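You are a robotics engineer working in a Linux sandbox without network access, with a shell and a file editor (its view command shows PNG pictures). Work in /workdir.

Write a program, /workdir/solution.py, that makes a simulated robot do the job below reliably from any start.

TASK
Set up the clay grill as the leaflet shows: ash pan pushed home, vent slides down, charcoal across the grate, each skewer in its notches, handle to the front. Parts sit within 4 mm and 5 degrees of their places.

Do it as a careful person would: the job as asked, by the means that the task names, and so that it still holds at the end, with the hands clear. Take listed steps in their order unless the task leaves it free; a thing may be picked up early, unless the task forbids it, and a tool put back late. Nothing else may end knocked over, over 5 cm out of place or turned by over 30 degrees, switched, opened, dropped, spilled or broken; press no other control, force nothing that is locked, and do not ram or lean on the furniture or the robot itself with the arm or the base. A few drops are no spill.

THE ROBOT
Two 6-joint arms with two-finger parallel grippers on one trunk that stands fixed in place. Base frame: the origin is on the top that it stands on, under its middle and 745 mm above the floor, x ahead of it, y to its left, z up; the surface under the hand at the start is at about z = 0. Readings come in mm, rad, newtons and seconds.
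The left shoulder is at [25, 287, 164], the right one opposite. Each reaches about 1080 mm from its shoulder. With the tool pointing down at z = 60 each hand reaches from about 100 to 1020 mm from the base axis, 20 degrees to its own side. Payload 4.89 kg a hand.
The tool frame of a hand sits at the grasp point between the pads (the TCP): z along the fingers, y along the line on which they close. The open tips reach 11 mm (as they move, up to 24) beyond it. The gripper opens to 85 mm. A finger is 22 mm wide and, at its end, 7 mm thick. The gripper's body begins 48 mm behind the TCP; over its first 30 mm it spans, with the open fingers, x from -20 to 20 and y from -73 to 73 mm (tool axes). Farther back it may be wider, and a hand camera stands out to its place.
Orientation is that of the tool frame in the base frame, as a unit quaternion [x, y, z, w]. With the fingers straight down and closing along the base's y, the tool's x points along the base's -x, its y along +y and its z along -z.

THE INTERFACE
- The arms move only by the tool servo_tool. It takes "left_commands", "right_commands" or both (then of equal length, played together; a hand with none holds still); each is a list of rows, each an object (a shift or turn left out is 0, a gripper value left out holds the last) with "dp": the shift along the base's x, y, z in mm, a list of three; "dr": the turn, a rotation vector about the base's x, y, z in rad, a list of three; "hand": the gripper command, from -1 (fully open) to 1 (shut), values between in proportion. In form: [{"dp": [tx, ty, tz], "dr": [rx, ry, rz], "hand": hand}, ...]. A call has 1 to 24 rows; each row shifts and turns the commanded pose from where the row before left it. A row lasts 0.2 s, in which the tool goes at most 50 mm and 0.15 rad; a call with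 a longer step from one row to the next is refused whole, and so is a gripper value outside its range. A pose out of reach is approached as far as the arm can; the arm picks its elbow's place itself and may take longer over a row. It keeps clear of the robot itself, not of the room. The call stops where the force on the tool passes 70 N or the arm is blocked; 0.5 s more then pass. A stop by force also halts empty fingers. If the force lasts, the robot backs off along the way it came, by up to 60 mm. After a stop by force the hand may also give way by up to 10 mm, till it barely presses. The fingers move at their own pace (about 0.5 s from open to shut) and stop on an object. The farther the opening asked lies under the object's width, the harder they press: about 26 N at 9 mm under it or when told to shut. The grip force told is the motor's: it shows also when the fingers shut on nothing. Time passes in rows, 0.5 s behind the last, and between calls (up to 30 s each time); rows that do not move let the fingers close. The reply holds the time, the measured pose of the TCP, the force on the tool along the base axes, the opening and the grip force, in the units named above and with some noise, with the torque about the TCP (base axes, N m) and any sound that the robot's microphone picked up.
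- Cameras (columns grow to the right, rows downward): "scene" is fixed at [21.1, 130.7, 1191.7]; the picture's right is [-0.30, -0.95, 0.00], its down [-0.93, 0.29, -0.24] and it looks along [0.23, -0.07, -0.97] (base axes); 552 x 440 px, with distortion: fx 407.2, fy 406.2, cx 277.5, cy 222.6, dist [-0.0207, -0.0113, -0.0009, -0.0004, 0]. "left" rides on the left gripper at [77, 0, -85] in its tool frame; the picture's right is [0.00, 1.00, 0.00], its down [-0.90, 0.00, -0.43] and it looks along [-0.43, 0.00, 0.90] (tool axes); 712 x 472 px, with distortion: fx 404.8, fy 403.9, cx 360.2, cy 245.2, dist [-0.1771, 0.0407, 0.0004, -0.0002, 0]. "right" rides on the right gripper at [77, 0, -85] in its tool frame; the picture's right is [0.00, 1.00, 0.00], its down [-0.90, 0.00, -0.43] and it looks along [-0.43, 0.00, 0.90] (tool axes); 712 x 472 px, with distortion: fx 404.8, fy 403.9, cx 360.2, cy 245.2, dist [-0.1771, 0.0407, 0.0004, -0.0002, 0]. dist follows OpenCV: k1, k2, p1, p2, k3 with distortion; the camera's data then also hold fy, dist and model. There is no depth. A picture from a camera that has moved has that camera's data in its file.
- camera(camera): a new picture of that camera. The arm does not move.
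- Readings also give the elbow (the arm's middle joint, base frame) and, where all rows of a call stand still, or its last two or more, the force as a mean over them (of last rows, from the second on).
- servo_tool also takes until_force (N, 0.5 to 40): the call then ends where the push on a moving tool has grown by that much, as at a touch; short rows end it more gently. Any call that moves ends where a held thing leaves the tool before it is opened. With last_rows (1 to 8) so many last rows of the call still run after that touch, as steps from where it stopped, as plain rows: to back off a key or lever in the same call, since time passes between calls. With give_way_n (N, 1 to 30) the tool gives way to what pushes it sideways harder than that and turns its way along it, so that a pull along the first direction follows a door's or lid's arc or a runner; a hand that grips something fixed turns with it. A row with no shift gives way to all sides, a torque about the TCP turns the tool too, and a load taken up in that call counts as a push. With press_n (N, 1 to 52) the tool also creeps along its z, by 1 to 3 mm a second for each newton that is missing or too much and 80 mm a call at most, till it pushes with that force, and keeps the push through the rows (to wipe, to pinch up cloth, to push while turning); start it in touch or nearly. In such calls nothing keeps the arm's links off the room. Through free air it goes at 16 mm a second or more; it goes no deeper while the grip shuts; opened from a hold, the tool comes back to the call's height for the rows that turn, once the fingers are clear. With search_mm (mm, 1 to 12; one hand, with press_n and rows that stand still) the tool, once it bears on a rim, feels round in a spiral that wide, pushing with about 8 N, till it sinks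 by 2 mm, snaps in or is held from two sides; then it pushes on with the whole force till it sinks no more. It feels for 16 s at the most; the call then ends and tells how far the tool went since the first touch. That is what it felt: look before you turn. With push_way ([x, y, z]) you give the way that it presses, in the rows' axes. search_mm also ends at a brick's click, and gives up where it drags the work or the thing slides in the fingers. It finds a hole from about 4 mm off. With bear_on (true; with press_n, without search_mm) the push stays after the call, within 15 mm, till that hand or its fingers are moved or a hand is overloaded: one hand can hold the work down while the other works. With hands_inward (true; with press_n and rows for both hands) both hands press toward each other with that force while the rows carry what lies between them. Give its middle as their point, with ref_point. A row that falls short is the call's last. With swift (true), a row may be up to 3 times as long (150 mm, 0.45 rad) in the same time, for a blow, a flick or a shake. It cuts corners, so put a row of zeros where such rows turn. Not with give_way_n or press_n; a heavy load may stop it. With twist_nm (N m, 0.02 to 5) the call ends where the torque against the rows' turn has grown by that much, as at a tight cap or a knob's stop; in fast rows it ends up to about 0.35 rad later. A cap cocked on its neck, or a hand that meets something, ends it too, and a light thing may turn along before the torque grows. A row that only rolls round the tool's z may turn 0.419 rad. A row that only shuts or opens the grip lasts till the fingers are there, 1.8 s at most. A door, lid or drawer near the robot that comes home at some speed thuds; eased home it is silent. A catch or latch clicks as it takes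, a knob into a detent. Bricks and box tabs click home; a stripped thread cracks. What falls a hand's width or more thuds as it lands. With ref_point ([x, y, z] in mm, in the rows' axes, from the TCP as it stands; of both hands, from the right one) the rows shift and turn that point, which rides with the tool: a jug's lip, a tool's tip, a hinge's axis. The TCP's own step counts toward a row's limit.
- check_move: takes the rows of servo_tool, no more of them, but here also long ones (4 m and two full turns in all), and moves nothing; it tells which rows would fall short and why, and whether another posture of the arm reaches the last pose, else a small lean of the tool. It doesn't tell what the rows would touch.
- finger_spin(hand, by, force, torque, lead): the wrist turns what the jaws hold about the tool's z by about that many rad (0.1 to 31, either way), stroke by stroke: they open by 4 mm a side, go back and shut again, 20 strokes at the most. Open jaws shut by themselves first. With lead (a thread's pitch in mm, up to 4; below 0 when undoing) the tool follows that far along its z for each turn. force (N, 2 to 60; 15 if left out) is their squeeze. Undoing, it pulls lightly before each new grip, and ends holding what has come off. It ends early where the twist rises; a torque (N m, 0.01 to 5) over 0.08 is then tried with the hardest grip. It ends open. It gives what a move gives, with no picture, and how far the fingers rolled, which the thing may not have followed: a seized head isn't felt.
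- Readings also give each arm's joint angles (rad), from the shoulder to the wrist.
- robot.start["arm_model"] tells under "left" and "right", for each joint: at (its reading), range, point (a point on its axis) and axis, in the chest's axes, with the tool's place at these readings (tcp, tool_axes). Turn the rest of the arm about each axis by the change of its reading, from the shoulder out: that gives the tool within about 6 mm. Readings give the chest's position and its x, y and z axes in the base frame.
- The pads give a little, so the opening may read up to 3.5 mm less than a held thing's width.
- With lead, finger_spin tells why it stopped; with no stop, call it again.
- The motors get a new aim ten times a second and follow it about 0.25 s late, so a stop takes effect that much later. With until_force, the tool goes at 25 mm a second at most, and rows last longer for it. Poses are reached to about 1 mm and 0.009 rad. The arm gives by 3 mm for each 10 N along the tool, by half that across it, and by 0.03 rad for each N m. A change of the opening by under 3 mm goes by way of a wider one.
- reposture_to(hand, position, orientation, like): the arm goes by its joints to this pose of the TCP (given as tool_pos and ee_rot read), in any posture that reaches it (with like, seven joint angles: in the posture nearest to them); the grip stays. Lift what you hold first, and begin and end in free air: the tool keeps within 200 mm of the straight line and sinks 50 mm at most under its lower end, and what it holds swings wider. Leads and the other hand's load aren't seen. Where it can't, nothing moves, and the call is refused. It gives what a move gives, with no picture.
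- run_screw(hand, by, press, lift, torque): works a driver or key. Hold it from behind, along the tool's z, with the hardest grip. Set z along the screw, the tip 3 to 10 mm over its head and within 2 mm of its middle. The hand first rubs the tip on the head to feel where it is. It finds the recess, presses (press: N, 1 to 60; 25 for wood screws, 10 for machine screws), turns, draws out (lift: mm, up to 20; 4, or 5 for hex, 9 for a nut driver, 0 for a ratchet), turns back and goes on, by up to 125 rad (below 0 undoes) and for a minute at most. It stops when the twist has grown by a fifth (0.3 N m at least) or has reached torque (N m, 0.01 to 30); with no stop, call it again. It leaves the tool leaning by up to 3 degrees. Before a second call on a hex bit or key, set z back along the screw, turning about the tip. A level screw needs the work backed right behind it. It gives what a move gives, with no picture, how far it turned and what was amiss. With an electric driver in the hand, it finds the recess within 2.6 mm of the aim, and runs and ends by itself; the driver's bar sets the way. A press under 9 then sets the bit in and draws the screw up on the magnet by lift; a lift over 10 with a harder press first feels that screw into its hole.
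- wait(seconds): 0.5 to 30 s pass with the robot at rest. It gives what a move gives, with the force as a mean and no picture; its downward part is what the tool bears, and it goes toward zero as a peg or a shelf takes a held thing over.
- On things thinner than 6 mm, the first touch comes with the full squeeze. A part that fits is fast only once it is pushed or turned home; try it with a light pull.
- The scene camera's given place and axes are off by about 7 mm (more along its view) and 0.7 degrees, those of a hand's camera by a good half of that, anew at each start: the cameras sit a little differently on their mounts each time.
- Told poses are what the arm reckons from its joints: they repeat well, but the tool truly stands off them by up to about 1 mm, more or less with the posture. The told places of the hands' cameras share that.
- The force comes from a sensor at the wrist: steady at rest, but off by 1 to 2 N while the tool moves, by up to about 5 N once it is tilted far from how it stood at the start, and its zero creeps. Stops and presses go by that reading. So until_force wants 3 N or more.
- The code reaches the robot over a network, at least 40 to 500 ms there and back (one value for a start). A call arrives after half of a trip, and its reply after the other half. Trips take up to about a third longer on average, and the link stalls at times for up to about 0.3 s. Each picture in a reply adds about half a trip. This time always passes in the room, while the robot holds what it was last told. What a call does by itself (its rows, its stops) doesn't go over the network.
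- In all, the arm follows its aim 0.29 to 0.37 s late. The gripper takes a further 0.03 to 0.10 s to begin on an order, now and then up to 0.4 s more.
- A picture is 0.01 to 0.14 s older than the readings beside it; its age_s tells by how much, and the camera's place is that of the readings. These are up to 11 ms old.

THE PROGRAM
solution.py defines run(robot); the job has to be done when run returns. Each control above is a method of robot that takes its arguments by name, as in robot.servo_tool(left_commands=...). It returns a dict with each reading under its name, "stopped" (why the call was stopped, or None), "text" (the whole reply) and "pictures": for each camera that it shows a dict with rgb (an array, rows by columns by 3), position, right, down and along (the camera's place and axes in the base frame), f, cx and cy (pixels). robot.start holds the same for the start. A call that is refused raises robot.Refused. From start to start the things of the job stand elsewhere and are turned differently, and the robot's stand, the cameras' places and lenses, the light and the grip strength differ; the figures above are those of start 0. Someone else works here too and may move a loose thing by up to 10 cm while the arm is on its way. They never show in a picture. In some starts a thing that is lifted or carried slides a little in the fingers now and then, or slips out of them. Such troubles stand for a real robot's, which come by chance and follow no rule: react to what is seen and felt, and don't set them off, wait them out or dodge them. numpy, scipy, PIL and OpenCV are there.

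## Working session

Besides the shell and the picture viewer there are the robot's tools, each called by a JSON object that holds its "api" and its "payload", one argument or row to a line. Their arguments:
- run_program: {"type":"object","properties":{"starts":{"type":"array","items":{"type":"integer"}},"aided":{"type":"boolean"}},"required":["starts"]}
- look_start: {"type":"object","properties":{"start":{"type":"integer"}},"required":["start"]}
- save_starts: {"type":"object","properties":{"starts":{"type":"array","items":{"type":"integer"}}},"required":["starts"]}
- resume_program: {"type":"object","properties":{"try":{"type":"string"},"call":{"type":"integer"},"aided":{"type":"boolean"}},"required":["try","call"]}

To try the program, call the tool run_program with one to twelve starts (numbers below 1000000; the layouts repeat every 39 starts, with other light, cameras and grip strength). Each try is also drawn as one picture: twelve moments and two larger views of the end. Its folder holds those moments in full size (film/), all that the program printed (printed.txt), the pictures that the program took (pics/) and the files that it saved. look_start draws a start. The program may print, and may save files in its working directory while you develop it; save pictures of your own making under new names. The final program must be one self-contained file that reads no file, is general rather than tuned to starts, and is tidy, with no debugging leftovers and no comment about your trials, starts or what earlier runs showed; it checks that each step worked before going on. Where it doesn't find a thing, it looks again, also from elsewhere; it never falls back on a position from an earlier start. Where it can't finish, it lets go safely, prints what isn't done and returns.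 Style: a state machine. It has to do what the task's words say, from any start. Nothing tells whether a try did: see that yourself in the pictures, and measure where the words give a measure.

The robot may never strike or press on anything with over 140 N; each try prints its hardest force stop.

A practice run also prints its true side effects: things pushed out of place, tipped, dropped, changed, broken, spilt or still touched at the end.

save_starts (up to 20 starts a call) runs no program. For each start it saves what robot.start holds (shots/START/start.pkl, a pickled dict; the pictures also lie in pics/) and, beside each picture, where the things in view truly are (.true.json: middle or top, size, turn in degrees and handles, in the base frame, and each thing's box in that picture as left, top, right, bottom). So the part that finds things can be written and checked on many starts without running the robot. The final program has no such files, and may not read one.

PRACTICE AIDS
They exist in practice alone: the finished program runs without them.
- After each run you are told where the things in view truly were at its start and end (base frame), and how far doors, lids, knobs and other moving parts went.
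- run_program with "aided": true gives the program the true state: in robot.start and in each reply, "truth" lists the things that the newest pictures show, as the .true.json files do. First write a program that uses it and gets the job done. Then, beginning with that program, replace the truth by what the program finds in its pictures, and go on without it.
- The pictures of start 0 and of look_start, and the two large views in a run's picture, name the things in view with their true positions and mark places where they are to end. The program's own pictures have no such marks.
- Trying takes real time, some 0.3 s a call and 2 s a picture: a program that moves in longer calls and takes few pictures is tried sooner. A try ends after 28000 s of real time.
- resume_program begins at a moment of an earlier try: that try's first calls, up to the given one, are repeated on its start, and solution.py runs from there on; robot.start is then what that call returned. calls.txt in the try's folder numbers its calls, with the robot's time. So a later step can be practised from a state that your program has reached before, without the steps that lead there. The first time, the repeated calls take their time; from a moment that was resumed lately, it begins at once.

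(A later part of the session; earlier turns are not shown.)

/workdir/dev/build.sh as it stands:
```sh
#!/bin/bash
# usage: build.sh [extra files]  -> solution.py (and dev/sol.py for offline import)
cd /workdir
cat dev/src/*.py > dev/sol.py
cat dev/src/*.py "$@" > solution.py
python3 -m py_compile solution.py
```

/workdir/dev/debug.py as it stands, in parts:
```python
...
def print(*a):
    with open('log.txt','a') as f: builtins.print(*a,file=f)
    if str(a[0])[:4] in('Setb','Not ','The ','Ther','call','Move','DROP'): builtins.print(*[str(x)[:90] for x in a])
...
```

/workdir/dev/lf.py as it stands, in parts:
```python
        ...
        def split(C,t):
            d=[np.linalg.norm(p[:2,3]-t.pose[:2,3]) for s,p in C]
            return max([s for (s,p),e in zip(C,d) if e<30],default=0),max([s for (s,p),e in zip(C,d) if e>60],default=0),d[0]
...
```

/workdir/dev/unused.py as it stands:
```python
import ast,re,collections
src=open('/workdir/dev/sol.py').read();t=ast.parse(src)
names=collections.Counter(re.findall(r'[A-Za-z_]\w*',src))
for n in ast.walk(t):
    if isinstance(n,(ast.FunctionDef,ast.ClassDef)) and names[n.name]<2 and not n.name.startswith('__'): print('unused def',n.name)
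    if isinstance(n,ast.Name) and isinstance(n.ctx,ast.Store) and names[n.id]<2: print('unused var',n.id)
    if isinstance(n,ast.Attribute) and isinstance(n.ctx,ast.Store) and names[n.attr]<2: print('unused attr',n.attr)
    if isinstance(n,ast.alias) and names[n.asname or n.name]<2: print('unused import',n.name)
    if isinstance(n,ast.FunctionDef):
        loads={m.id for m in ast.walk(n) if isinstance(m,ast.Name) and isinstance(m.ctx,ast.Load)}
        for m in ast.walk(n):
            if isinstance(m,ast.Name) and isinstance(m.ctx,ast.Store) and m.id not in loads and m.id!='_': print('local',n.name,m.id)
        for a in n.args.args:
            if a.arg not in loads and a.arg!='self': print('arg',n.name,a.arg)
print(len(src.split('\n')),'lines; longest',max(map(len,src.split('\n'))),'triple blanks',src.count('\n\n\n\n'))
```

```bash
cd /workdir; cp -r dev/src dev/src_062; bash dev/build.sh; awk 'length>120' solution.py | head; wc -l solution.py; cd dev; python3 unused.py; ls ../runs | tail -5
```

```text
2308 solution.py
local twist_of x
local twist_of y
2309 lines; longest 120 triple blanks 0
060_start155
060_start156
060_start175
060_start191
061_start157
```

{"api": "run_program", "payload": {
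  "starts": [162,163,164,165,166,167,168,169,170,171,172,173]
}}

```text
start 162: the program ran to its end; ended at 708 s after 411 calls; force stops 0; side effects: none; picture: runs/062_start162/film.png
truly, at the start (base frame, mm): clay grill middle [410.0, -70.0, 58.0], turned -90.0 degrees; ash pan middle [220.0, -19.0, 15.0], turned 84.0 degrees; fire grate middle [155.0, 223.0, 11.0], turned -112.0 degrees; charcoal log middle [187.0, -215.0, 18.0], turned -18.0 degrees; charcoal log middle [167.0, -332.0, 18.0], turned -111.0 degrees; charcoal log middle [233.0, -450.0, 18.0], turned 53.0 degrees; vent slide middle [331.0, -265.0, 22.0], turned -54.0 degrees; vent slide middle [434.0, -266.0, 22.0], turned 87.0 degrees; rim frame middle [353.0, 231.0, 13.0], turned -91.0 degrees; notched bar middle [480.0, 285.0, 8.0], turned -99.0 degrees; notched bar middle [557.0, -200.0, 8.0], turned 104.0 degrees; dumpling skewer middle [439.0, -440.0, 18.0], turned -101.0 degrees; leek skewer middle [429.0, -491.0, 16.0], turned -101.0 degrees; meatball skewer middle [449.0, -389.0, 18.0], turned -101.0 degrees; square dish middle [440.0, -440.0, 6.0], turned -101.0 degrees; leaflet middle [638.0, 200.0, 133.0], turned -91.0 degrees
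truly, at the end (base frame, mm): clay grill middle [410.0, -70.0, 58.0], turned -90.0 degrees; ash pan middle [385.0, -71.0, 41.0], turned -90.0 degrees; fire grate middle [410.0, -69.0, 69.0], turned -90.0 degrees; charcoal log middle [411.0, -3.0, 82.0], turned -90.0 degrees; charcoal log middle [411.0, -69.0, 82.0], turned -90.0 degrees; charcoal log middle [411.0, -135.0, 82.0], turned -90.0 degrees; vent slide middle [410.0, 71.0, 52.0], turned 90.0 degrees; vent slide middle [411.0, -211.0, 52.0], turned -90.0 degrees; rim frame middle [409.0, -70.0, 116.0], turned -90.0 degrees; notched bar middle [355.0, -70.0, 127.0], turned -90.0 degrees; notched bar middle [464.0, -71.0, 127.0], turned 90.0 degrees; dumpling skewer middle [394.0, -4.0, 130.0], turned -90.0 degrees; leek skewer middle [392.0, -70.0, 130.0], turned -90.0 degrees; meatball skewer middle [393.0, -137.0, 130.0], turned -90.0 degrees; pine panel middle [400.0, 650.0, 78.0], turned -90.0 degrees; pine panel middle [356.0, 650.0, 78.0], turned -90.0 degrees
The grill is set up.

start 163: the program ran to its end; ended at 966 s after 470 calls; force stops 0; side effects: none; picture: runs/062_start163/film.png
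truly, at the start (base frame, mm): clay grill middle [448.0, 25.0, 58.0], turned -90.0 degrees; ash pan middle [260.0, 48.0, 15.0], turned -62.0 degrees; fire grate middle [209.0, 284.0, 11.0], turned 99.0 degrees; charcoal log middle [192.0, -144.0, 18.0], turned -97.0 degrees; charcoal log middle [301.0, -161.0, 18.0], turned 97.0 degrees; charcoal log middle [203.0, -273.0, 18.0], turned 53.0 degrees; vent slide middle [385.0, -174.0, 22.0], turned 164.0 degrees; vent slide middle [517.0, -159.0, 22.0], turned 82.0 degrees; rim frame middle [418.0, 367.0, 13.0], turned -75.0 degrees; notched bar middle [554.0, 353.0, 8.0], turned -89.0 degrees; notched bar middle [677.0, -218.0, 8.0], turned -50.0 degrees; dumpling skewer middle [426.0, -315.0, 18.0], turned -90.0 degrees; leek skewer middle [426.0, -367.0, 16.0], turned -90.0 degrees; meatball skewer middle [426.0, -263.0, 18.0], turned -90.0 degrees; leaflet middle [691.0, 314.0, 133.0], turned -92.0 degrees; square dish middle [427.0, -315.0, 6.0], turned -90.0 degrees
truly, at the end (base frame, mm): clay grill middle [496.0, 3.0, 58.0], turned -94.0 degrees; ash pan middle [469.0, 3.0, 41.0], turned -93.0 degrees; fire grate middle [495.0, 2.0, 69.0], turned 86.0 degrees; charcoal log middle [500.0, 68.0, 82.0], turned -93.0 degrees; charcoal log middle [492.0, -64.0, 82.0], turned 87.0 degrees; charcoal log middle [495.0, 2.0, 82.0], turned 86.0 degrees; vent slide middle [488.0, -138.0, 52.0], turned -94.0 degrees; rim frame middle [496.0, 3.0, 116.0], turned -93.0 degrees; notched bar middle [551.0, 1.0, 127.0], turned -93.0 degrees; notched bar middle [441.0, 6.0, 127.0], turned -93.0 degrees; dumpling skewer middle [484.0, 71.0, 130.0], turned -93.0 degrees; leek skewer middle [478.0, 5.0, 130.0], turned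 -93.0 degrees; meatball skewer middle [475.0, -62.0, 130.0], turned -93.0 degrees
Setback: the ash pan stays 45 mm short of its place
The grill is set up.

start 164: the program ran to its end; ended at 689 s after 375 calls; force stops 0; side effects: none; picture: runs/062_start164/film.png
truly, at the start (base frame, mm): clay grill middle [457.0, 32.0, 58.0], turned -91.0 degrees; ash pan middle [265.0, 53.0, 15.0], turned -101.0 degrees; fire grate middle [214.0, 296.0, 11.0], turned -110.0 degrees; charcoal log middle [235.0, -151.0, 18.0], turned 58.0 degrees; charcoal log middle [201.0, -307.0, 18.0], turned -84.0 degrees; charcoal log middle [323.0, -470.0, 18.0], turned 19.0 degrees; vent slide middle [337.0, -124.0, 22.0], turned -51.0 degrees; vent slide middle [417.0, -145.0, 22.0], turned -179.0 degrees; rim frame middle [442.0, 351.0, 13.0], turned -101.0 degrees; notched bar middle [563.0, 326.0, 8.0], turned -88.0 degrees; notched bar middle [645.0, -237.0, 8.0], turned 100.0 degrees; dumpling skewer middle [425.0, -305.0, 18.0], turned -91.0 degrees; leek skewer middle [424.0, -357.0, 16.0], turned -91.0 degrees; meatball skewer middle [426.0, -253.0, 18.0], turned -91.0 degrees; leaflet middle [692.0, 311.0, 133.0], turned -92.0 degrees; square dish middle [426.0, -305.0, 6.0], turned -91.0 degrees
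truly, at the end (base frame, mm): clay grill middle [457.0, 32.0, 58.0], turned -91.0 degrees; ash pan middle [431.0, 33.0, 41.0], turned -91.0 degrees; fire grate middle [456.0, 32.0, 69.0], turned -92.0 degrees; charcoal log middle [458.0, 98.0, 82.0], turned 88.0 degrees; charcoal log middle [458.0, 32.0, 82.0], turned -92.0 degrees; charcoal log middle [455.0, -33.0, 82.0], turned 88.0 degrees; vent slide middle [460.0, 173.0, 52.0], turned 89.0 degrees; vent slide middle [453.0, -109.0, 52.0], turned -91.0 degrees; rim frame middle [457.0, 32.0, 116.0], turned -91.0 degrees; notched bar middle [512.0, 30.0, 127.0], turned -92.0 degrees; notched bar middle [402.0, 33.0, 127.0], turned 88.0 degrees; dumpling skewer middle [442.0, 98.0, 130.0], turned -92.0 degrees; leek skewer middle [438.0, 33.0, 130.0], turned -92.0 degrees; meatball skewer middle [435.0, -33.0, 130.0], turned -92.0 degrees
The grill is set up.

start 165: the program ran to its end; ended at 734 s after 401 calls; force stops 0; side effects: none; picture: runs/062_start165/film.png
truly, at the start (base frame, mm): clay grill middle [463.0, -75.0, 58.0], turned -92.0 degrees; ash pan middle [251.0, -63.0, 15.0], turned -70.0 degrees; fire grate middle [205.0, 207.0, 11.0], turned -57.0 degrees; charcoal log middle [279.0, -266.0, 18.0], turned -20.0 degrees; charcoal log middle [156.0, -257.0, 18.0], turned -55.0 degrees; charcoal log middle [203.0, -402.0, 18.0], turned 54.0 degrees; vent slide middle [358.0, -268.0, 22.0], turned 3.0 degrees; vent slide middle [489.0, -246.0, 22.0], turned 77.0 degrees; rim frame middle [395.0, 208.0, 13.0], turned -89.0 degrees; notched bar middle [561.0, 137.0, 8.0], turned -89.0 degrees; notched bar middle [628.0, -211.0, 8.0], turned 78.0 degrees; dumpling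 skewer middle [427.0, -434.0, 18.0], turned -92.0 degrees; leek skewer middle [424.0, -486.0, 16.0], turned -92.0 degrees; meatball skewer middle [429.0, -382.0, 18.0], turned -92.0 degrees; leaflet middle [688.0, 147.0, 133.0], turned -89.0 degrees; square dish middle [428.0, -434.0, 6.0], turned -92.0 degrees
truly, at the end (base frame, mm): clay grill middle [463.0, -75.0, 58.0], turned -92.0 degrees; ash pan middle [438.0, -73.0, 41.0], turned -92.0 degrees; fire grate middle [464.0, -75.0, 69.0], turned -91.0 degrees; charcoal log middle [466.0, -9.0, 82.0], turned 88.0 degrees; charcoal log middle [462.0, -140.0, 82.0], turned -89.0 degrees; charcoal log middle [464.0, -74.0, 82.0], turned 89.0 degrees; vent slide middle [468.0, 66.0, 52.0], turned 88.0 degrees; vent slide middle [459.0, -215.0, 52.0], turned -92.0 degrees; rim frame middle [464.0, -74.0, 116.0], turned -92.0 degrees; notched bar middle [409.0, -72.0, 127.0], turned -92.0 degrees; notched bar middle [519.0, -76.0, 127.0], turned 89.0 degrees; dumpling skewer middle [448.0, -8.0, 130.0], turned -92.0 degrees; leek skewer middle [447.0, -75.0, 130.0], turned -92.0 degrees; meatball skewer middle [445.0, -139.0, 130.0], turned -92.0 degrees; pine panel middle [406.0, 650.0, 78.0], turned -90.0 degrees; maple panel middle [355.0, 650.0, 78.0], turned -90.0 degrees
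The grill is set up.

start 166: the program ran to its end; ended at 858 s after 393 calls; force stops 0; side effects: none; picture: runs/062_start166/film.png
truly, at the start (base frame, mm): clay grill middle [490.0, 5.0, 58.0], turned -97.0 degrees; ash pan middle [300.0, 60.0, 15.0], turned -93.0 degrees; fire grate middle [266.0, 280.0, 11.0], turned -77.0 degrees; charcoal log middle [265.0, -85.0, 18.0], turned -104.0 degrees; charcoal log middle [280.0, -167.0, 18.0], turned -80.0 degrees; charcoal log middle [260.0, -285.0, 18.0], turned -155.0 degrees; vent slide middle [380.0, -184.0, 22.0], turned 174.0 degrees; vent slide middle [477.0, -177.0, 22.0], turned 76.0 degrees; rim frame middle [434.0, 347.0, 13.0], turned 90.0 degrees; notched bar middle [553.0, 322.0, 8.0], turned -99.0 degrees; notched bar middle [655.0, -338.0, 8.0], turned -61.0 degrees; dumpling skewer middle [444.0, -314.0, 18.0], turned -91.0 degrees; leek skewer middle [460.0, -447.0, 11.0], turned 113.0 degrees; meatball skewer middle [445.0, -262.0, 18.0], turned -91.0 degrees; leaflet middle [691.0, 273.0, 133.0], turned -90.0 degrees; square dish middle [446.0, -314.0, 6.0], turned -91.0 degrees
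truly, at the end (base frame, mm): clay grill middle [491.0, 5.0, 58.0], turned -97.0 degrees; ash pan middle [465.0, 7.0, 41.0], turned -97.0 degrees; fire grate middle [491.0, 5.0, 69.0], turned -97.0 degrees; charcoal log middle [499.0, 70.0, 82.0], turned -96.0 degrees; charcoal log middle [481.0, -60.0, 82.0], turned -96.0 degrees; charcoal log middle [489.0, 5.0, 82.0], turned -97.0 degrees; vent slide middle [475.0, -135.0, 52.0], turned -97.0 degrees; rim frame middle [491.0, 5.0, 116.0], turned 83.0 degrees; notched bar middle [546.0, -2.0, 127.0], turned -97.0 degrees; notched bar middle [437.0, 11.0, 127.0], turned -97.0 degrees; dumpling skewer middle [483.0, 73.0, 130.0], turned -97.0 degrees; leek skewer middle [472.0, 6.0, 130.0], turned -97.0 degrees; meatball skewer middle [465.0, -58.0, 130.0], turned -97.0 degrees
Setback: the log is not where it was seen
The grill is set up.

start 167: the program ran to its end; ended at 672 s after 374 calls; force stops 0; side effects: none; picture: runs/062_start167/film.png
truly, at the start (base frame, mm): clay grill middle [460.0, 30.0, 58.0], turned -90.0 degrees; ash pan middle [271.0, 80.0, 15.0], turned 161.0 degrees; fire grate middle [195.0, 327.0, 11.0], turned -88.0 degrees; charcoal log middle [222.0, -113.0, 18.0], turned 70.0 degrees; charcoal log middle [265.0, -262.0, 18.0], turned 119.0 degrees; charcoal log middle [195.0, -381.0, 18.0], turned 150.0 degrees; vent slide middle [331.0, -123.0, 22.0], turned -69.0 degrees; vent slide middle [459.0, -172.0, 22.0], turned 152.0 degrees; rim frame middle [391.0, 450.0, 13.0], turned -108.0 degrees; notched bar middle [568.0, 260.0, 8.0], turned 84.0 degrees; notched bar middle [605.0, -108.0, 8.0], turned -114.0 degrees; dumpling skewer middle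 [425.0, -315.0, 18.0], turned -90.0 degrees; leek skewer middle [425.0, -367.0, 16.0], turned -90.0 degrees; meatball skewer middle [425.0, -263.0, 18.0], turned -90.0 degrees; square dish middle [427.0, -315.0, 6.0], turned -90.0 degrees; leaflet middle [699.0, 280.0, 133.0], turned -90.0 degrees
truly, at the end (base frame, mm): clay grill middle [460.0, 30.0, 58.0], turned -90.0 degrees; ash pan middle [434.0, 31.0, 41.0], turned -90.0 degrees; fire grate middle [460.0, 30.0, 69.0], turned 90.0 degrees; charcoal log middle [460.0, 96.0, 82.0], turned 90.0 degrees; charcoal log middle [460.0, -36.0, 82.0], turned 90.0 degrees; charcoal log middle [461.0, 31.0, 82.0], turned 90.0 degrees; vent slide middle [460.0, 171.0, 52.0], turned 90.0 degrees; vent slide middle [460.0, -111.0, 52.0], turned -90.0 degrees; rim frame middle [460.0, 29.0, 116.0], turned -90.0 degrees; notched bar middle [405.0, 28.0, 127.0], turned 90.0 degrees; notched bar middle [515.0, 30.0, 127.0], turned -90.0 degrees; dumpling skewer middle [444.0, 95.0, 130.0], turned -90.0 degrees; leek skewer middle [442.0, 28.0, 130.0], turned -90.0 degrees; meatball skewer middle [443.0, -37.0, 130.0], turned -89.0 degrees
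The grill is set up.

start 168: the program ran to its end; ended at 899 s after 415 calls; force stops 0; side effects: none; picture: runs/062_start168/film.png
truly, at the start (base frame, mm): clay grill middle [485.0, 50.0, 58.0], turned -88.0 degrees; ash pan middle [279.0, 20.0, 15.0], turned 91.0 degrees; fire grate middle [284.0, 380.0, 11.0], turned -92.0 degrees; charcoal log middle [57.0, -154.0, 18.0], turned -25.0 degrees; charcoal log middle [191.0, -132.0, 18.0], turned -50.0 degrees; charcoal log middle [184.0, -251.0, 18.0], turned -127.0 degrees; vent slide middle [299.0, -114.0, 22.0], turned 128.0 degrees; vent slide middle [397.0, -183.0, 22.0], turned -165.0 degrees; rim frame middle [429.0, 339.0, 13.0], turned -92.0 degrees; notched bar middle [543.0, 349.0, 8.0], turned -96.0 degrees; notched bar middle [615.0, -206.0, 8.0], turned 79.0 degrees; dumpling skewer middle [375.0, -350.0, 18.0], turned -77.0 degrees; leek skewer middle [386.0, -401.0, 16.0], turned -77.0 degrees; meatball skewer middle [397.0, -279.0, 18.0], turned 116.0 degrees; leaflet middle [678.0, 242.0, 133.0], turned -90.0 degrees; square dish middle [376.0, -350.0, 6.0], turned -77.0 degrees
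truly, at the end (base frame, mm): clay grill middle [486.0, 51.0, 58.0], turned -88.0 degrees; ash pan middle [460.0, 51.0, 41.0], turned -88.0 degrees; fire grate middle [486.0, 51.0, 69.0], turned -88.0 degrees; charcoal log middle [489.0, -14.0, 82.0], turned -88.0 degrees; charcoal log middle [483.0, 117.0, 82.0], turned -88.0 degrees; charcoal log middle [487.0, 51.0, 82.0], turned -88.0 degrees; vent slide middle [481.0, 191.0, 52.0], turned 92.0 degrees; vent slide middle [491.0, -90.0, 52.0], turned -88.0 degrees; rim frame middle [486.0, 51.0, 116.0], turned -88.0 degrees; notched bar middle [431.0, 50.0, 127.0], turned -88.0 degrees; notched bar middle [540.0, 53.0, 127.0], turned 92.0 degrees; dumpling skewer middle [468.0, 117.0, 130.0], turned -88.0 degrees; leek skewer middle [469.0, 51.0, 130.0], turned -88.0 degrees; meatball skewer middle [472.0, -15.0, 130.0], turned -88.0 degrees
Setback: the left hand stopped on its way: the arm fell short
Setback: the left hand stopped on its way: the arm fell short
The grill is set up.

start 169: the program ran to its end; ended at 706 s after 401 calls; force stops 0; side effects: none; picture: runs/062_start169/film.png
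truly, at the start (base frame, mm): clay grill middle [475.0, 33.0, 58.0], turned -93.0 degrees; ash pan middle [270.0, 49.0, 15.0], turned -84.0 degrees; fire grate middle [218.0, 288.0, 11.0], turned -116.0 degrees; charcoal log middle [291.0, -102.0, 18.0], turned -24.0 degrees; charcoal log middle [362.0, -264.0, 18.0], turned -118.0 degrees; charcoal log middle [238.0, -369.0, 18.0], turned 106.0 degrees; vent slide middle [372.0, -140.0, 22.0], turned -101.0 degrees; vent slide middle [539.0, -183.0, 22.0], turned -155.0 degrees; rim frame middle [420.0, 348.0, 13.0], turned -101.0 degrees; notched bar middle [552.0, 326.0, 8.0], turned -85.0 degrees; notched bar middle [681.0, -77.0, 8.0], turned 126.0 degrees; dumpling skewer middle [546.0, -339.0, 18.0], turned -91.0 degrees; leek skewer middle [530.0, -404.0, 16.0], turned -88.0 degrees; meatball skewer middle [548.0, -287.0, 18.0], turned -91.0 degrees; leaflet middle [692.0, 281.0, 133.0], turned -92.0 degrees; square dish middle [548.0, -339.0, 6.0], turned -91.0 degrees
truly, at the end (base frame, mm): clay grill middle [476.0, 32.0, 58.0], turned -93.0 degrees; ash pan middle [450.0, 34.0, 41.0], turned -93.0 degrees; fire grate middle [476.0, 32.0, 69.0], turned -93.0 degrees; charcoal log middle [473.0, -36.0, 82.0], turned -93.0 degrees; charcoal log middle [478.0, 97.0, 82.0], turned -93.0 degrees; charcoal log middle [477.0, 32.0, 82.0], turned 87.0 degrees; vent slide middle [468.0, -108.0, 52.0], turned -93.0 degrees; vent slide middle [484.0, 173.0, 52.0], turned 87.0 degrees; rim frame middle [476.0, 32.0, 116.0], turned -93.0 degrees; notched bar middle [531.0, 30.0, 127.0], turned -93.0 degrees; notched bar middle [421.0, 36.0, 127.0], turned 87.0 degrees; dumpling skewer middle [465.0, 99.0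, 130.0], turned -94.0 degrees; leek skewer middle [459.0, 34.0, 130.0], turned -93.0 degrees; meatball skewer middle [457.0, -33.0, 130.0], turned -93.0 degrees
Setback: the left hand stopped on its way: stopped in row 7 (left hand): the held thing left the tool; the commanded pose is now the measured one
The grill is set up.

start 170: the program ran to its end; ended at 1016 s after 519 calls; force stops 0; side effects: none; picture: runs/062_start170/film.png
truly, at the start (base frame, mm): clay grill middle [442.0, -261.0, 58.0], turned -88.0 degrees; ash pan middle [253.0, -249.0, 15.0], turned -110.0 degrees; fire grate middle [183.0, 13.0, 11.0], turned -77.0 degrees; charcoal log middle [267.0, -413.0, 18.0], turned -111.0 degrees; charcoal log middle [179.0, -537.0, 18.0], turned 98.0 degrees; charcoal log middle [327.0, -595.0, 18.0], turned 154.0 degrees; vent slide middle [341.0, -496.0, 22.0], turned -125.0 degrees; vent slide middle [432.0, -461.0, 22.0], turned 114.0 degrees; rim frame middle [375.0, 50.0, 13.0], turned -83.0 degrees; notched bar middle [500.0, 68.0, 8.0], turned -86.0 degrees; notched bar middle [620.0, -393.0, 8.0], turned -70.0 degrees; dumpling skewer middle [495.0, -629.0, 18.0], turned -94.0 degrees; leek skewer middle [491.0, -681.0, 16.0], turned -94.0 degrees; meatball skewer middle [498.0, -577.0, 18.0], turned -94.0 degrees; leaflet middle [676.0, -14.0, 133.0], turned -90.0 degrees
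truly, at the end (base frame, mm): clay grill middle [442.0, -261.0, 58.0], turned -88.0 degrees; ash pan middle [417.0, -263.0, 41.0], turned -88.0 degrees; fire grate middle [442.0, -261.0, 69.0], turned -88.0 degrees; charcoal log middle [445.0, -327.0, 82.0], turned -88.0 degrees; charcoal log middle [443.0, -261.0, 82.0], turned 92.0 degrees; charcoal log middle [441.0, -194.0, 82.0], turned -88.0 degrees; vent slide middle [438.0, -121.0, 52.0], turned 92.0 degrees; vent slide middle [447.0, -402.0, 52.0], turned -88.0 degrees; rim frame middle [443.0, -262.0, 116.0], turned -88.0 degrees; notched bar middle [388.0, -263.0, 127.0], turned -89.0 degrees; notched bar middle [498.0, -260.0, 127.0], turned -88.0 degrees; dumpling skewer middle [424.0, -197.0, 130.0], turned -89.0 degrees; leek skewer middle [424.0, -262.0, 130.0], turned -89.0 degrees; meatball skewer middle [428.0, -329.0, 130.0], turned -89.0 degrees; pine panel middle [406.0, 450.0, 78.0], turned -90.0 degrees; pine panel middle [450.0, 450.0, 78.0], turned -90.0 degrees
Setback: the vent slide is not where it was seen
Setback: the right hand stopped on its way: stopped in row 1 (right hand): the held thing left the tool; the commanded pose is now the measured one
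Setback: the right hand stopped on its way: stopped in row 1 (right hand): the held thing left the tool; the commanded pose is now the measured one
Setback: the right hand stopped on its way: stopped in row 1 (right hand): the held thing left the tool; the commanded pose is now the measured one
Setback: the right hand stopped on its way: stopped in row 8 (right hand): the held thing left the tool; the commanded pose is now the measured one
The grill is set up.

start 171: the program ran to its end; ended at 800 s after 374 calls; force stops 0; side effects: none; picture: runs/062_start171/film.png
truly, at the start (base frame, mm): clay grill middle [419.0, 96.0, 58.0], turned -90.0 degrees; ash pan middle [243.0, 118.0, 15.0], turned -84.0 degrees; fire grate middle [245.0, 368.0, 11.0], turned -94.0 degrees; charcoal log middle [256.0, -13.0, 18.0], turned -91.0 degrees; charcoal log middle [150.0, -62.0, 18.0], turned 167.0 degrees; charcoal log middle [197.0, -166.0, 18.0], turned 129.0 degrees; vent slide middle [325.0, -142.0, 22.0], turned -94.0 degrees; vent slide middle [487.0, -116.0, 22.0], turned 100.0 degrees; rim frame middle [402.0, 423.0, 13.0], turned -87.0 degrees; notched bar middle [507.0, 380.0, 8.0], turned -90.0 degrees; notched bar middle [610.0, -102.0, 8.0], turned 69.0 degrees; dumpling skewer middle [395.0, -308.0, 18.0], turned -86.0 degrees; leek skewer middle [399.0, -360.0, 16.0], turned -86.0 degrees; meatball skewer middle [392.0, -256.0, 18.0], turned -86.0 degrees; leaflet middle [642.0, 327.0, 133.0], turned -90.0 degrees; square dish middle [397.0, -308.0, 6.0], turned -86.0 degrees
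truly, at the end (base frame, mm): clay grill middle [419.0, 96.0, 58.0], turned -90.0 degrees; ash pan middle [393.0, 95.0, 41.0], turned -89.0 degrees; fire grate middle [419.0, 95.0, 69.0], turned -90.0 degrees; charcoal log middle [418.0, 161.0, 82.0], turned -89.0 degrees; charcoal log middle [419.0, 95.0, 82.0], turned -89.0 degrees; charcoal log middle [419.0, 30.0, 82.0], turned 91.0 degrees; vent slide middle [420.0, -45.0, 52.0], turned -90.0 degrees; rim frame middle [418.0, 95.0, 116.0], turned -90.0 degrees; notched bar middle [363.0, 94.0, 127.0], turned -90.0 degrees; notched bar middle [473.0, 95.0, 127.0], turned 90.0 degrees; dumpling skewer middle [403.0, 159.0, 130.0], turned -89.0 degrees; leek skewer middle [402.0, 94.0, 130.0], turned -90.0 degrees; meatball skewer middle [403.0, 28.0, 130.0], turned -90.0 degrees
The grill is set up.

start 172: the program ran to its end; ended at 760 s after 405 calls; force stops 0; side effects: none; picture: runs/062_start172/film.png
truly, at the start (base frame, mm): clay grill middle [497.0, -58.0, 58.0], turned -86.0 degrees; ash pan middle [273.0, -42.0, 15.0], turned -94.0 degrees; fire grate middle [232.0, 292.0, 11.0], turned 76.0 degrees; charcoal log middle [180.0, -181.0, 18.0], turned 119.0 degrees; charcoal log middle [171.0, -266.0, 18.0], turned -100.0 degrees; charcoal log middle [197.0, -363.0, 18.0], turned -90.0 degrees; vent slide middle [277.0, -232.0, 22.0], turned -66.0 degrees; vent slide middle [527.0, -278.0, 22.0], turned -5.0 degrees; rim frame middle [427.0, 254.0, 13.0], turned -93.0 degrees; notched bar middle [554.0, 260.0, 8.0], turned -101.0 degrees; notched bar middle [660.0, -302.0, 8.0], turned 60.0 degrees; dumpling skewer middle [440.0, -451.0, 18.0], turned -88.0 degrees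; leek skewer middle [443.0, -503.0, 16.0], turned -88.0 degrees; meatball skewer middle [438.0, -399.0, 18.0], turned -88.0 degrees; leaflet middle [697.0, 108.0, 133.0], turned -90.0 degrees; square dish middle [442.0, -451.0, 6.0], turned -88.0 degrees
truly, at the end (base frame, mm): clay grill middle [497.0, -58.0, 58.0], turned -86.0 degrees; ash pan middle [472.0, -59.0, 41.0], turned -86.0 degrees; fire grate middle [497.0, -57.0, 69.0], turned 95.0 degrees; charcoal log middle [492.0, 8.0, 82.0], turned 94.0 degrees; charcoal log middle [502.0, -123.0, 82.0], turned -85.0 degrees; charcoal log middle [499.0, -57.0, 82.0], turned -85.0 degrees; vent slide middle [508.0, -198.0, 52.0], turned -86.0 degrees; vent slide middle [487.0, 83.0, 52.0], turned 94.0 degrees; rim frame middle [498.0, -58.0, 116.0], turned -86.0 degrees; notched bar middle [444.0, -63.0, 127.0], turned -85.0 degrees; notched bar middle [553.0, -54.0, 127.0], turned 94.0 degrees; dumpling skewer middle [476.0, 6.0, 130.0], turned -85.0 degrees; leek skewer middle [480.0, -60.0, 130.0], turned -85.0 degrees; meatball skewer middle [485.0, -125.0, 130.0], turned -85.0 degrees; maple panel middle [487.0, 650.0, 78.0], turned -90.0 degrees
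Setback: the right hand stopped on its way: the arm fell short
The grill is set up.

start 173: the program ran to its end; ended at 716 s after 376 calls; force stops 0; side effects: none; picture: runs/062_start173/film.png
truly, at the start (base frame, mm): clay grill middle [460.0, 30.0, 58.0], turned -90.0 degrees; ash pan middle [248.0, 64.0, 15.0], turned 74.0 degrees; fire grate middle [235.0, 323.0, 11.0], turned -68.0 degrees; charcoal log middle [228.0, -132.0, 18.0], turned -178.0 degrees; charcoal log middle [343.0, -392.0, 18.0], turned 134.0 degrees; charcoal log middle [107.0, -206.0, 18.0], turned -134.0 degrees; vent slide middle [381.0, -186.0, 22.0], turned -75.0 degrees; vent slide middle [455.0, -160.0, 22.0], turned -146.0 degrees; rim frame middle [432.0, 350.0, 13.0], turned -100.0 degrees; notched bar middle [573.0, 366.0, 8.0], turned -85.0 degrees; notched bar middle [651.0, -130.0, 8.0], turned 144.0 degrees; dumpling skewer middle [534.0, -352.0, 18.0], turned -104.0 degrees; leek skewer middle [521.0, -402.0, 16.0], turned -104.0 degrees; meatball skewer middle [547.0, -301.0, 18.0], turned -104.0 degrees; leaflet middle [699.0, 282.0, 133.0], turned -90.0 degrees; square dish middle [535.0, -352.0, 6.0], turned -104.0 degrees
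truly, at the end (base frame, mm): clay grill middle [460.0, 30.0, 58.0], turned -90.0 degrees; ash pan middle [435.0, 30.0, 41.0], turned -90.0 degrees; fire grate middle [459.0, 31.0, 69.0], turned -90.0 degrees; charcoal log middle [460.0, 98.0, 82.0], turned -90.0 degrees; charcoal log middle [460.0, -36.0, 82.0], turned 90.0 degrees; charcoal log middle [460.0, 31.0, 82.0], turned -90.0 degrees; vent slide middle [460.0, -111.0, 52.0], turned -90.0 degrees; rim frame middle [461.0, 30.0, 116.0], turned -90.0 degrees; notched bar middle [515.0, 30.0, 127.0], turned -90.0 degrees; notched bar middle [406.0, 30.0, 127.0], turned 90.0 degrees; dumpling skewer middle [444.0, 96.0, 130.0], turned -90.0 degrees; leek skewer middle [442.0, 29.0, 130.0], turned -90.0 degrees; meatball skewer middle [444.0, -36.0, 130.0], turned -90.0 degrees
The grill is set up.
```

```bash
mkdir -p /workdir/dev/judge; cd /workdir/dev/judge; cat > b062.txt <<'EOF'
162 clay grill middle [410.0, -70.0, 58.0], turned -90.0 degrees; ash pan middle [385.0, -71.0, 41.0], turned -90.0 degrees; fire grate middle [410.0, -69.0, 69.0], turned -90.0 degrees; charcoal log middle [411.0, -3.0, 82.0], turned -90.0 degrees; charcoal log middle [411.0, -69.0, 82.0], turned -90.0 degrees; charcoal log middle [411.0, -135.0, 82.0], turned -90.0 degrees; vent slide middle [410.0, 71.0, 52.0], turned 90.0 degrees; vent slide middle [411.0, -211.0, 52.0], turned -90.0 degrees; rim frame middle [409.0, -70.0, 116.0], turned -90.0 degrees; notched bar middle [355.0, -70.0, 127.0], turned -90.0 degrees; notched bar middle [464.0, -71.0, 127.0], turned 90.0 degrees; dumpling skewer middle [394.0, -4.0, 130.0], turned -90.0 degrees; leek skewer middle [392.0, -70.0, 130.0], turned -90.0 degrees; meatball skewer middle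 [393.0, -137.0, 130.0], turned -90.0 degrees
163 clay grill middle [496.0, 3.0, 58.0], turned -94.0 degrees; ash pan middle [469.0, 3.0, 41.0], turned -93.0 degrees; fire grate middle [495.0, 2.0, 69.0], turned 86.0 degrees; charcoal log middle [500.0, 68.0, 82.0], turned -93.0 degrees; charcoal log middle [492.0, -64.0, 82.0], turned 87.0 degrees; charcoal log middle [495.0, 2.0, 82.0], turned 86.0 degrees; vent slide middle [488.0, -138.0, 52.0], turned -94.0 degrees; rim frame middle [496.0, 3.0, 116.0], turned -93.0 degrees; notched bar middle [551.0, 1.0, 127.0], turned -93.0 degrees; notched bar middle [441.0, 6.0, 127.0], turned -93.0 degrees; dumpling skewer middle [484.0, 71.0, 130.0], turned -93.0 degrees; leek skewer middle [478.0, 5.0, 130.0], turned -93.0 degrees; meatball skewer middle [475.0, -62.0, 130.0], turned -93.0 degrees
164 clay grill middle [457.0, 32.0, 58.0], turned -91.0 degrees; ash pan middle [431.0, 33.0, 41.0], turned -91.0 degrees; fire grate middle [456.0, 32.0, 69.0], turned -92.0 degrees; charcoal log middle [458.0, 98.0, 82.0], turned 88.0 degrees; charcoal log middle [458.0, 32.0, 82.0], turned -92.0 degrees; charcoal log middle [455.0, -33.0, 82.0], turned 88.0 degrees; vent slide middle [460.0, 173.0, 52.0], turned 89.0 degrees; vent slide middle [453.0, -109.0, 52.0], turned -91.0 degrees; rim frame middle [457.0, 32.0, 116.0], turned -91.0 degrees; notched bar middle [512.0, 30.0, 127.0], turned -92.0 degrees; notched bar middle [402.0, 33.0, 127.0], turned 88.0 degrees; dumpling skewer middle [442.0, 98.0, 130.0], turned -92.0 degrees; leek skewer middle [438.0, 33.0, 130.0], turned -92.0 degrees; meatball skewer middle [435.0, -33.0, 130.0], turned -92.0 degrees
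165 clay grill middle [463.0, -75.0, 58.0], turned -92.0 degrees; ash pan middle [438.0, -73.0, 41.0], turned -92.0 degrees; fire grate middle [464.0, -75.0, 69.0], turned -91.0 degrees; charcoal log middle [466.0, -9.0, 82.0], turned 88.0 degrees; charcoal log middle [462.0, -140.0, 82.0], turned -89.0 degrees; charcoal log middle [464.0, -74.0, 82.0], turned 89.0 degrees; vent slide middle [468.0, 66.0, 52.0], turned 88.0 degrees; vent slide middle [459.0, -215.0, 52.0], turned -92.0 degrees; rim frame middle [464.0, -74.0, 116.0], turned -92.0 degrees; notched bar middle [409.0, -72.0, 127.0], turned -92.0 degrees; notched bar middle [519.0, -76.0, 127.0], turned 89.0 degrees; dumpling skewer middle [448.0, -8.0, 130.0], turned -92.0 degrees; leek skewer middle [447.0, -75.0, 130.0], turned -92.0 degrees; meatball skewer middle [445.0, -139.0, 130.0], turned -92.0 degrees
166 clay grill middle [491.0, 5.0, 58.0], turned -97.0 degrees; ash pan middle [465.0, 7.0, 41.0], turned -97.0 degrees; fire grate middle [491.0, 5.0, 69.0], turned -97.0 degrees; charcoal log middle [499.0, 70.0, 82.0], turned -96.0 degrees; charcoal log middle [481.0, -60.0, 82.0], turned -96.0 degrees; charcoal log middle [489.0, 5.0, 82.0], turned -97.0 degrees; vent slide middle [475.0, -135.0, 52.0], turned -97.0 degrees; rim frame middle [491.0, 5.0, 116.0], turned 83.0 degrees; notched bar middle [546.0, -2.0, 127.0], turned -97.0 degrees; notched bar middle [437.0, 11.0, 127.0], turned -97.0 degrees; dumpling skewer middle [483.0, 73.0, 130.0], turned -97.0 degrees; leek skewer middle [472.0, 6.0, 130.0], turned -97.0 degrees; meatball skewer middle [465.0, -58.0, 130.0], turned -97.0 degrees
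167 clay grill middle [460.0, 30.0, 58.0], turned -90.0 degrees; ash pan middle [434.0, 31.0, 41.0], turned -90.0 degrees; fire grate middle [460.0, 30.0, 69.0], turned 90.0 degrees; charcoal log middle [460.0, 96.0, 82.0], turned 90.0 degrees; charcoal log middle [460.0, -36.0, 82.0], turned 90.0 degrees; charcoal log middle [461.0, 31.0, 82.0], turned 90.0 degrees; vent slide middle [460.0, 171.0, 52.0], turned 90.0 degrees; vent slide middle [460.0, -111.0, 52.0], turned -90.0 degrees; rim frame middle [460.0, 29.0, 116.0], turned -90.0 degrees; notched bar middle [405.0, 28.0, 127.0], turned 90.0 degrees; notched bar middle [515.0, 30.0, 127.0], turned -90.0 degrees; dumpling skewer middle [444.0, 95.0, 130.0], turned -90.0 degrees; leek skewer middle [442.0, 28.0, 130.0], turned -90.0 degrees; meatball skewer middle [443.0, -37.0, 130.0], turned -89.0 degrees
168 clay grill middle [486.0, 51.0, 58.0], turned -88.0 degrees; ash pan middle [460.0, 51.0, 41.0], turned -88.0 degrees; fire grate middle [486.0, 51.0, 69.0], turned -88.0 degrees; charcoal log middle [489.0, -14.0, 82.0], turned -88.0 degrees; charcoal log middle [483.0, 117.0, 82.0], turned -88.0 degrees; charcoal log middle [487.0, 51.0, 82.0], turned -88.0 degrees; vent slide middle [481.0, 191.0, 52.0], turned 92.0 degrees; vent slide middle [491.0, -90.0, 52.0], turned -88.0 degrees; rim frame middle [486.0, 51.0, 116.0], turned -88.0 degrees; notched bar middle [431.0, 50.0, 127.0], turned -88.0 degrees; notched bar middle [540.0, 53.0, 127.0], turned 92.0 degrees; dumpling skewer middle [468.0, 117.0, 130.0], turned -88.0 degrees; leek skewer middle [469.0, 51.0, 130.0], turned -88.0 degrees; meatball skewer middle [472.0, -15.0, 130.0], turned -88.0 degrees
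169 clay grill middle [476.0, 32.0, 58.0], turned -93.0 degrees; ash pan middle [450.0, 34.0, 41.0], turned -93.0 degrees; fire grate middle [476.0, 32.0, 69.0], turned -93.0 degrees; charcoal log middle [473.0, -36.0, 82.0], turned -93.0 degrees; charcoal log middle [478.0, 97.0, 82.0], turned -93.0 degrees; charcoal log middle [477.0, 32.0, 82.0], turned 87.0 degrees; vent slide middle [468.0, -108.0, 52.0], turned -93.0 degrees; vent slide middle [484.0, 173.0, 52.0], turned 87.0 degrees; rim frame middle [476.0, 32.0, 116.0], turned -93.0 degrees; notched bar middle [531.0, 30.0, 127.0], turned -93.0 degrees; notched bar middle [421.0, 36.0, 127.0], turned 87.0 degrees; dumpling skewer middle [465.0, 99.0, 130.0], turned -94.0 degrees; leek skewer middle [459.0, 34.0, 130.0], turned -93.0 degrees; meatball skewer middle [457.0, -33.0, 130.0], turned -93.0 degrees
170 clay grill middle [442.0, -261.0, 58.0], turned -88.0 degrees; ash pan middle [417.0, -263.0, 41.0], turned -88.0 degrees; fire grate middle [442.0, -261.0, 69.0], turned -88.0 degrees; charcoal log middle [445.0, -327.0, 82.0], turned -88.0 degrees; charcoal log middle [443.0, -261.0, 82.0], turned 92.0 degrees; charcoal log middle [441.0, -194.0, 82.0], turned -88.0 degrees; vent slide middle [438.0, -121.0, 52.0], turned 92.0 degrees; vent slide middle [447.0, -402.0, 52.0], turned -88.0 degrees; rim frame middle [443.0, -262.0, 116.0], turned -88.0 degrees; notched bar middle [388.0, -263.0, 127.0], turned -89.0 degrees; notched bar middle [498.0, -260.0, 127.0], turned -88.0 degrees; dumpling skewer middle [424.0, -197.0, 130.0], turned -89.0 degrees; leek skewer middle [424.0, -262.0, 130.0], turned -89.0 degrees; meatball skewer middle [428.0, -329.0, 130.0], turned -89.0 degrees
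171 clay grill middle [419.0, 96.0, 58.0], turned -90.0 degrees; ash pan middle [393.0, 95.0, 41.0], turned -89.0 degrees; fire grate middle [419.0, 95.0, 69.0], turned -90.0 degrees; charcoal log middle [418.0, 161.0, 82.0], turned -89.0 degrees; charcoal log middle [419.0, 95.0, 82.0], turned -89.0 degrees; charcoal log middle [419.0, 30.0, 82.0], turned 91.0 degrees; vent slide middle [420.0, -45.0, 52.0], turned -90.0 degrees; rim frame middle [418.0, 95.0, 116.0], turned -90.0 degrees; notched bar middle [363.0, 94.0, 127.0], turned -90.0 degrees; notched bar middle [473.0, 95.0, 127.0], turned 90.0 degrees; dumpling skewer middle [403.0, 159.0, 130.0], turned -89.0 degrees; leek skewer middle [402.0, 94.0, 130.0], turned -90.0 degrees; meatball skewer middle [403.0, 28.0, 130.0], turned -90.0 degrees
172 clay grill middle [497.0, -58.0, 58.0], turned -86.0 degrees; ash pan middle [472.0, -59.0, 41.0], turned -86.0 degrees; fire grate middle [497.0, -57.0, 69.0], turned 95.0 degrees; charcoal log middle [492.0, 8.0, 82.0], turned 94.0 degrees; charcoal log middle [502.0, -123.0, 82.0], turned -85.0 degrees; charcoal log middle [499.0, -57.0, 82.0], turned -85.0 degrees; vent slide middle [508.0, -198.0, 52.0], turned -86.0 degrees; vent slide middle [487.0, 83.0, 52.0], turned 94.0 degrees; rim frame middle [498.0, -58.0, 116.0], turned -86.0 degrees; notched bar middle [444.0, -63.0, 127.0], turned -85.0 degrees; notched bar middle [553.0, -54.0, 127.0], turned 94.0 degrees; dumpling skewer middle [476.0, 6.0, 130.0], turned -85.0 degrees; leek skewer middle [480.0, -60.0, 130.0], turned -85.0 degrees; meatball skewer middle [485.0, -125.0, 130.0], turned -85.0 degrees
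173 clay grill middle [460.0, 30.0, 58.0], turned -90.0 degrees; ash pan middle [435.0, 30.0, 41.0], turned -90.0 degrees; fire grate middle [459.0, 31.0, 69.0], turned -90.0 degrees; charcoal log middle [460.0, 98.0, 82.0], turned -90.0 degrees; charcoal log middle [460.0, -36.0, 82.0], turned 90.0 degrees; charcoal log middle [460.0, 31.0, 82.0], turned -90.0 degrees; vent slide middle [460.0, -111.0, 52.0], turned -90.0 degrees; rim frame middle [461.0, 30.0, 116.0], turned -90.0 degrees; notched bar middle [515.0, 30.0, 127.0], turned -90.0 degrees; notched bar middle [406.0, 30.0, 127.0], turned 90.0 degrees; dumpling skewer middle [444.0, 96.0, 130.0], turned -90.0 degrees; leek skewer middle [442.0, 29.0, 130.0], turned -90.0 degrees; meatball skewer middle [444.0, -36.0, 130.0], turned -90.0 degrees
EOF
cat > judge.py <<'EOF'
import re,sys,numpy as np
G={'ash pan':[(0,-25.5,41)],'fire grate':[(0,0,69)],'charcoal log':[(-66,0,82),(0,0,82),(66,0,82)],'vent slide':[(-140.5,0,52),(140.5,0,52)],
'rim frame':[(0,0,116)],'notched bar':[(0,-55,127),(0,55,127)],'dumpling skewer':[(-66,-16.5,130)],'leek skewer':[(0,-16.5,130)],'meatball skewer':[(66,-16.5,130)]}
for line in open(sys.argv[1]):
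    n,rest=line.split(' ',1)
    it=[(m[1].strip(),np.array(eval(m[2])),float(m[3])) for m in re.finditer(r'([a-z ]+) middle (\[.*?\]), turned (\S+)',rest)]
    g=[i for i in it if i[0]=='clay grill'][0]; a=np.radians(g[2]); R=np.array([[np.cos(a),np.sin(a),0],[-np.sin(a),np.cos(a),0],[0,0,1]])
    out=[];cnt=0
    for k,p,t in it:
        if k not in G: continue
        q=R@(p-[g[1][0],g[1][1],0]); e=min((q-np.array(x) for x in G[k]),key=np.linalg.norm); cnt+=1
        out.append((np.linalg.norm(e),abs((t-g[2]+90)%180-90),k,e.round(1)))
    w=max(out,key=lambda o:o[0])
    print(n,'parts',cnt,'worst %.1f mm'%w[0],w[2],w[3],'worst turn',max(o[1] for o in out))
EOF
python3 judge.py b062.txt
```

```text
162 parts 13 worst 1.5 mm leek skewer [-0.  -1.5  0. ] worst turn 0.0
163 parts 12 worst 2.4 mm ash pan [ 1.9 -1.4  0. ] worst turn 1.0
164 parts 13 worst 4.4 mm meatball skewer [-0.6 -4.4  0. ] worst turn 1.0
165 parts 13 worst 1.6 mm charcoal log [-1.   1.3  0. ] worst turn 3.0
166 parts 12 worst 2.8 mm leek skewer [ 1.3 -2.5  0. ] worst turn 1.0
167 parts 13 worst 2.5 mm leek skewer [ 2.  -1.5  0. ] worst turn 1.0
168 parts 13 worst 1.2 mm charcoal log [-0.9  0.7  0. ] worst turn 0.0
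169 parts 13 worst 2.1 mm charcoal log [2.1 0.6 0. ] worst turn 1.0
170 parts 13 worst 1.7 mm charcoal log [-1.   1.3  0. ] worst turn 1.0
171 parts 12 worst 3.0 mm dumpling skewer [3.  0.5 0. ] worst turn 1.0
172 parts 13 worst 2.2 mm charcoal log [-0.9  2.1  0. ] worst turn 1.0
173 parts 12 worst 2.0 mm charcoal log [-2.  0.  0.] worst turn 0.0
```

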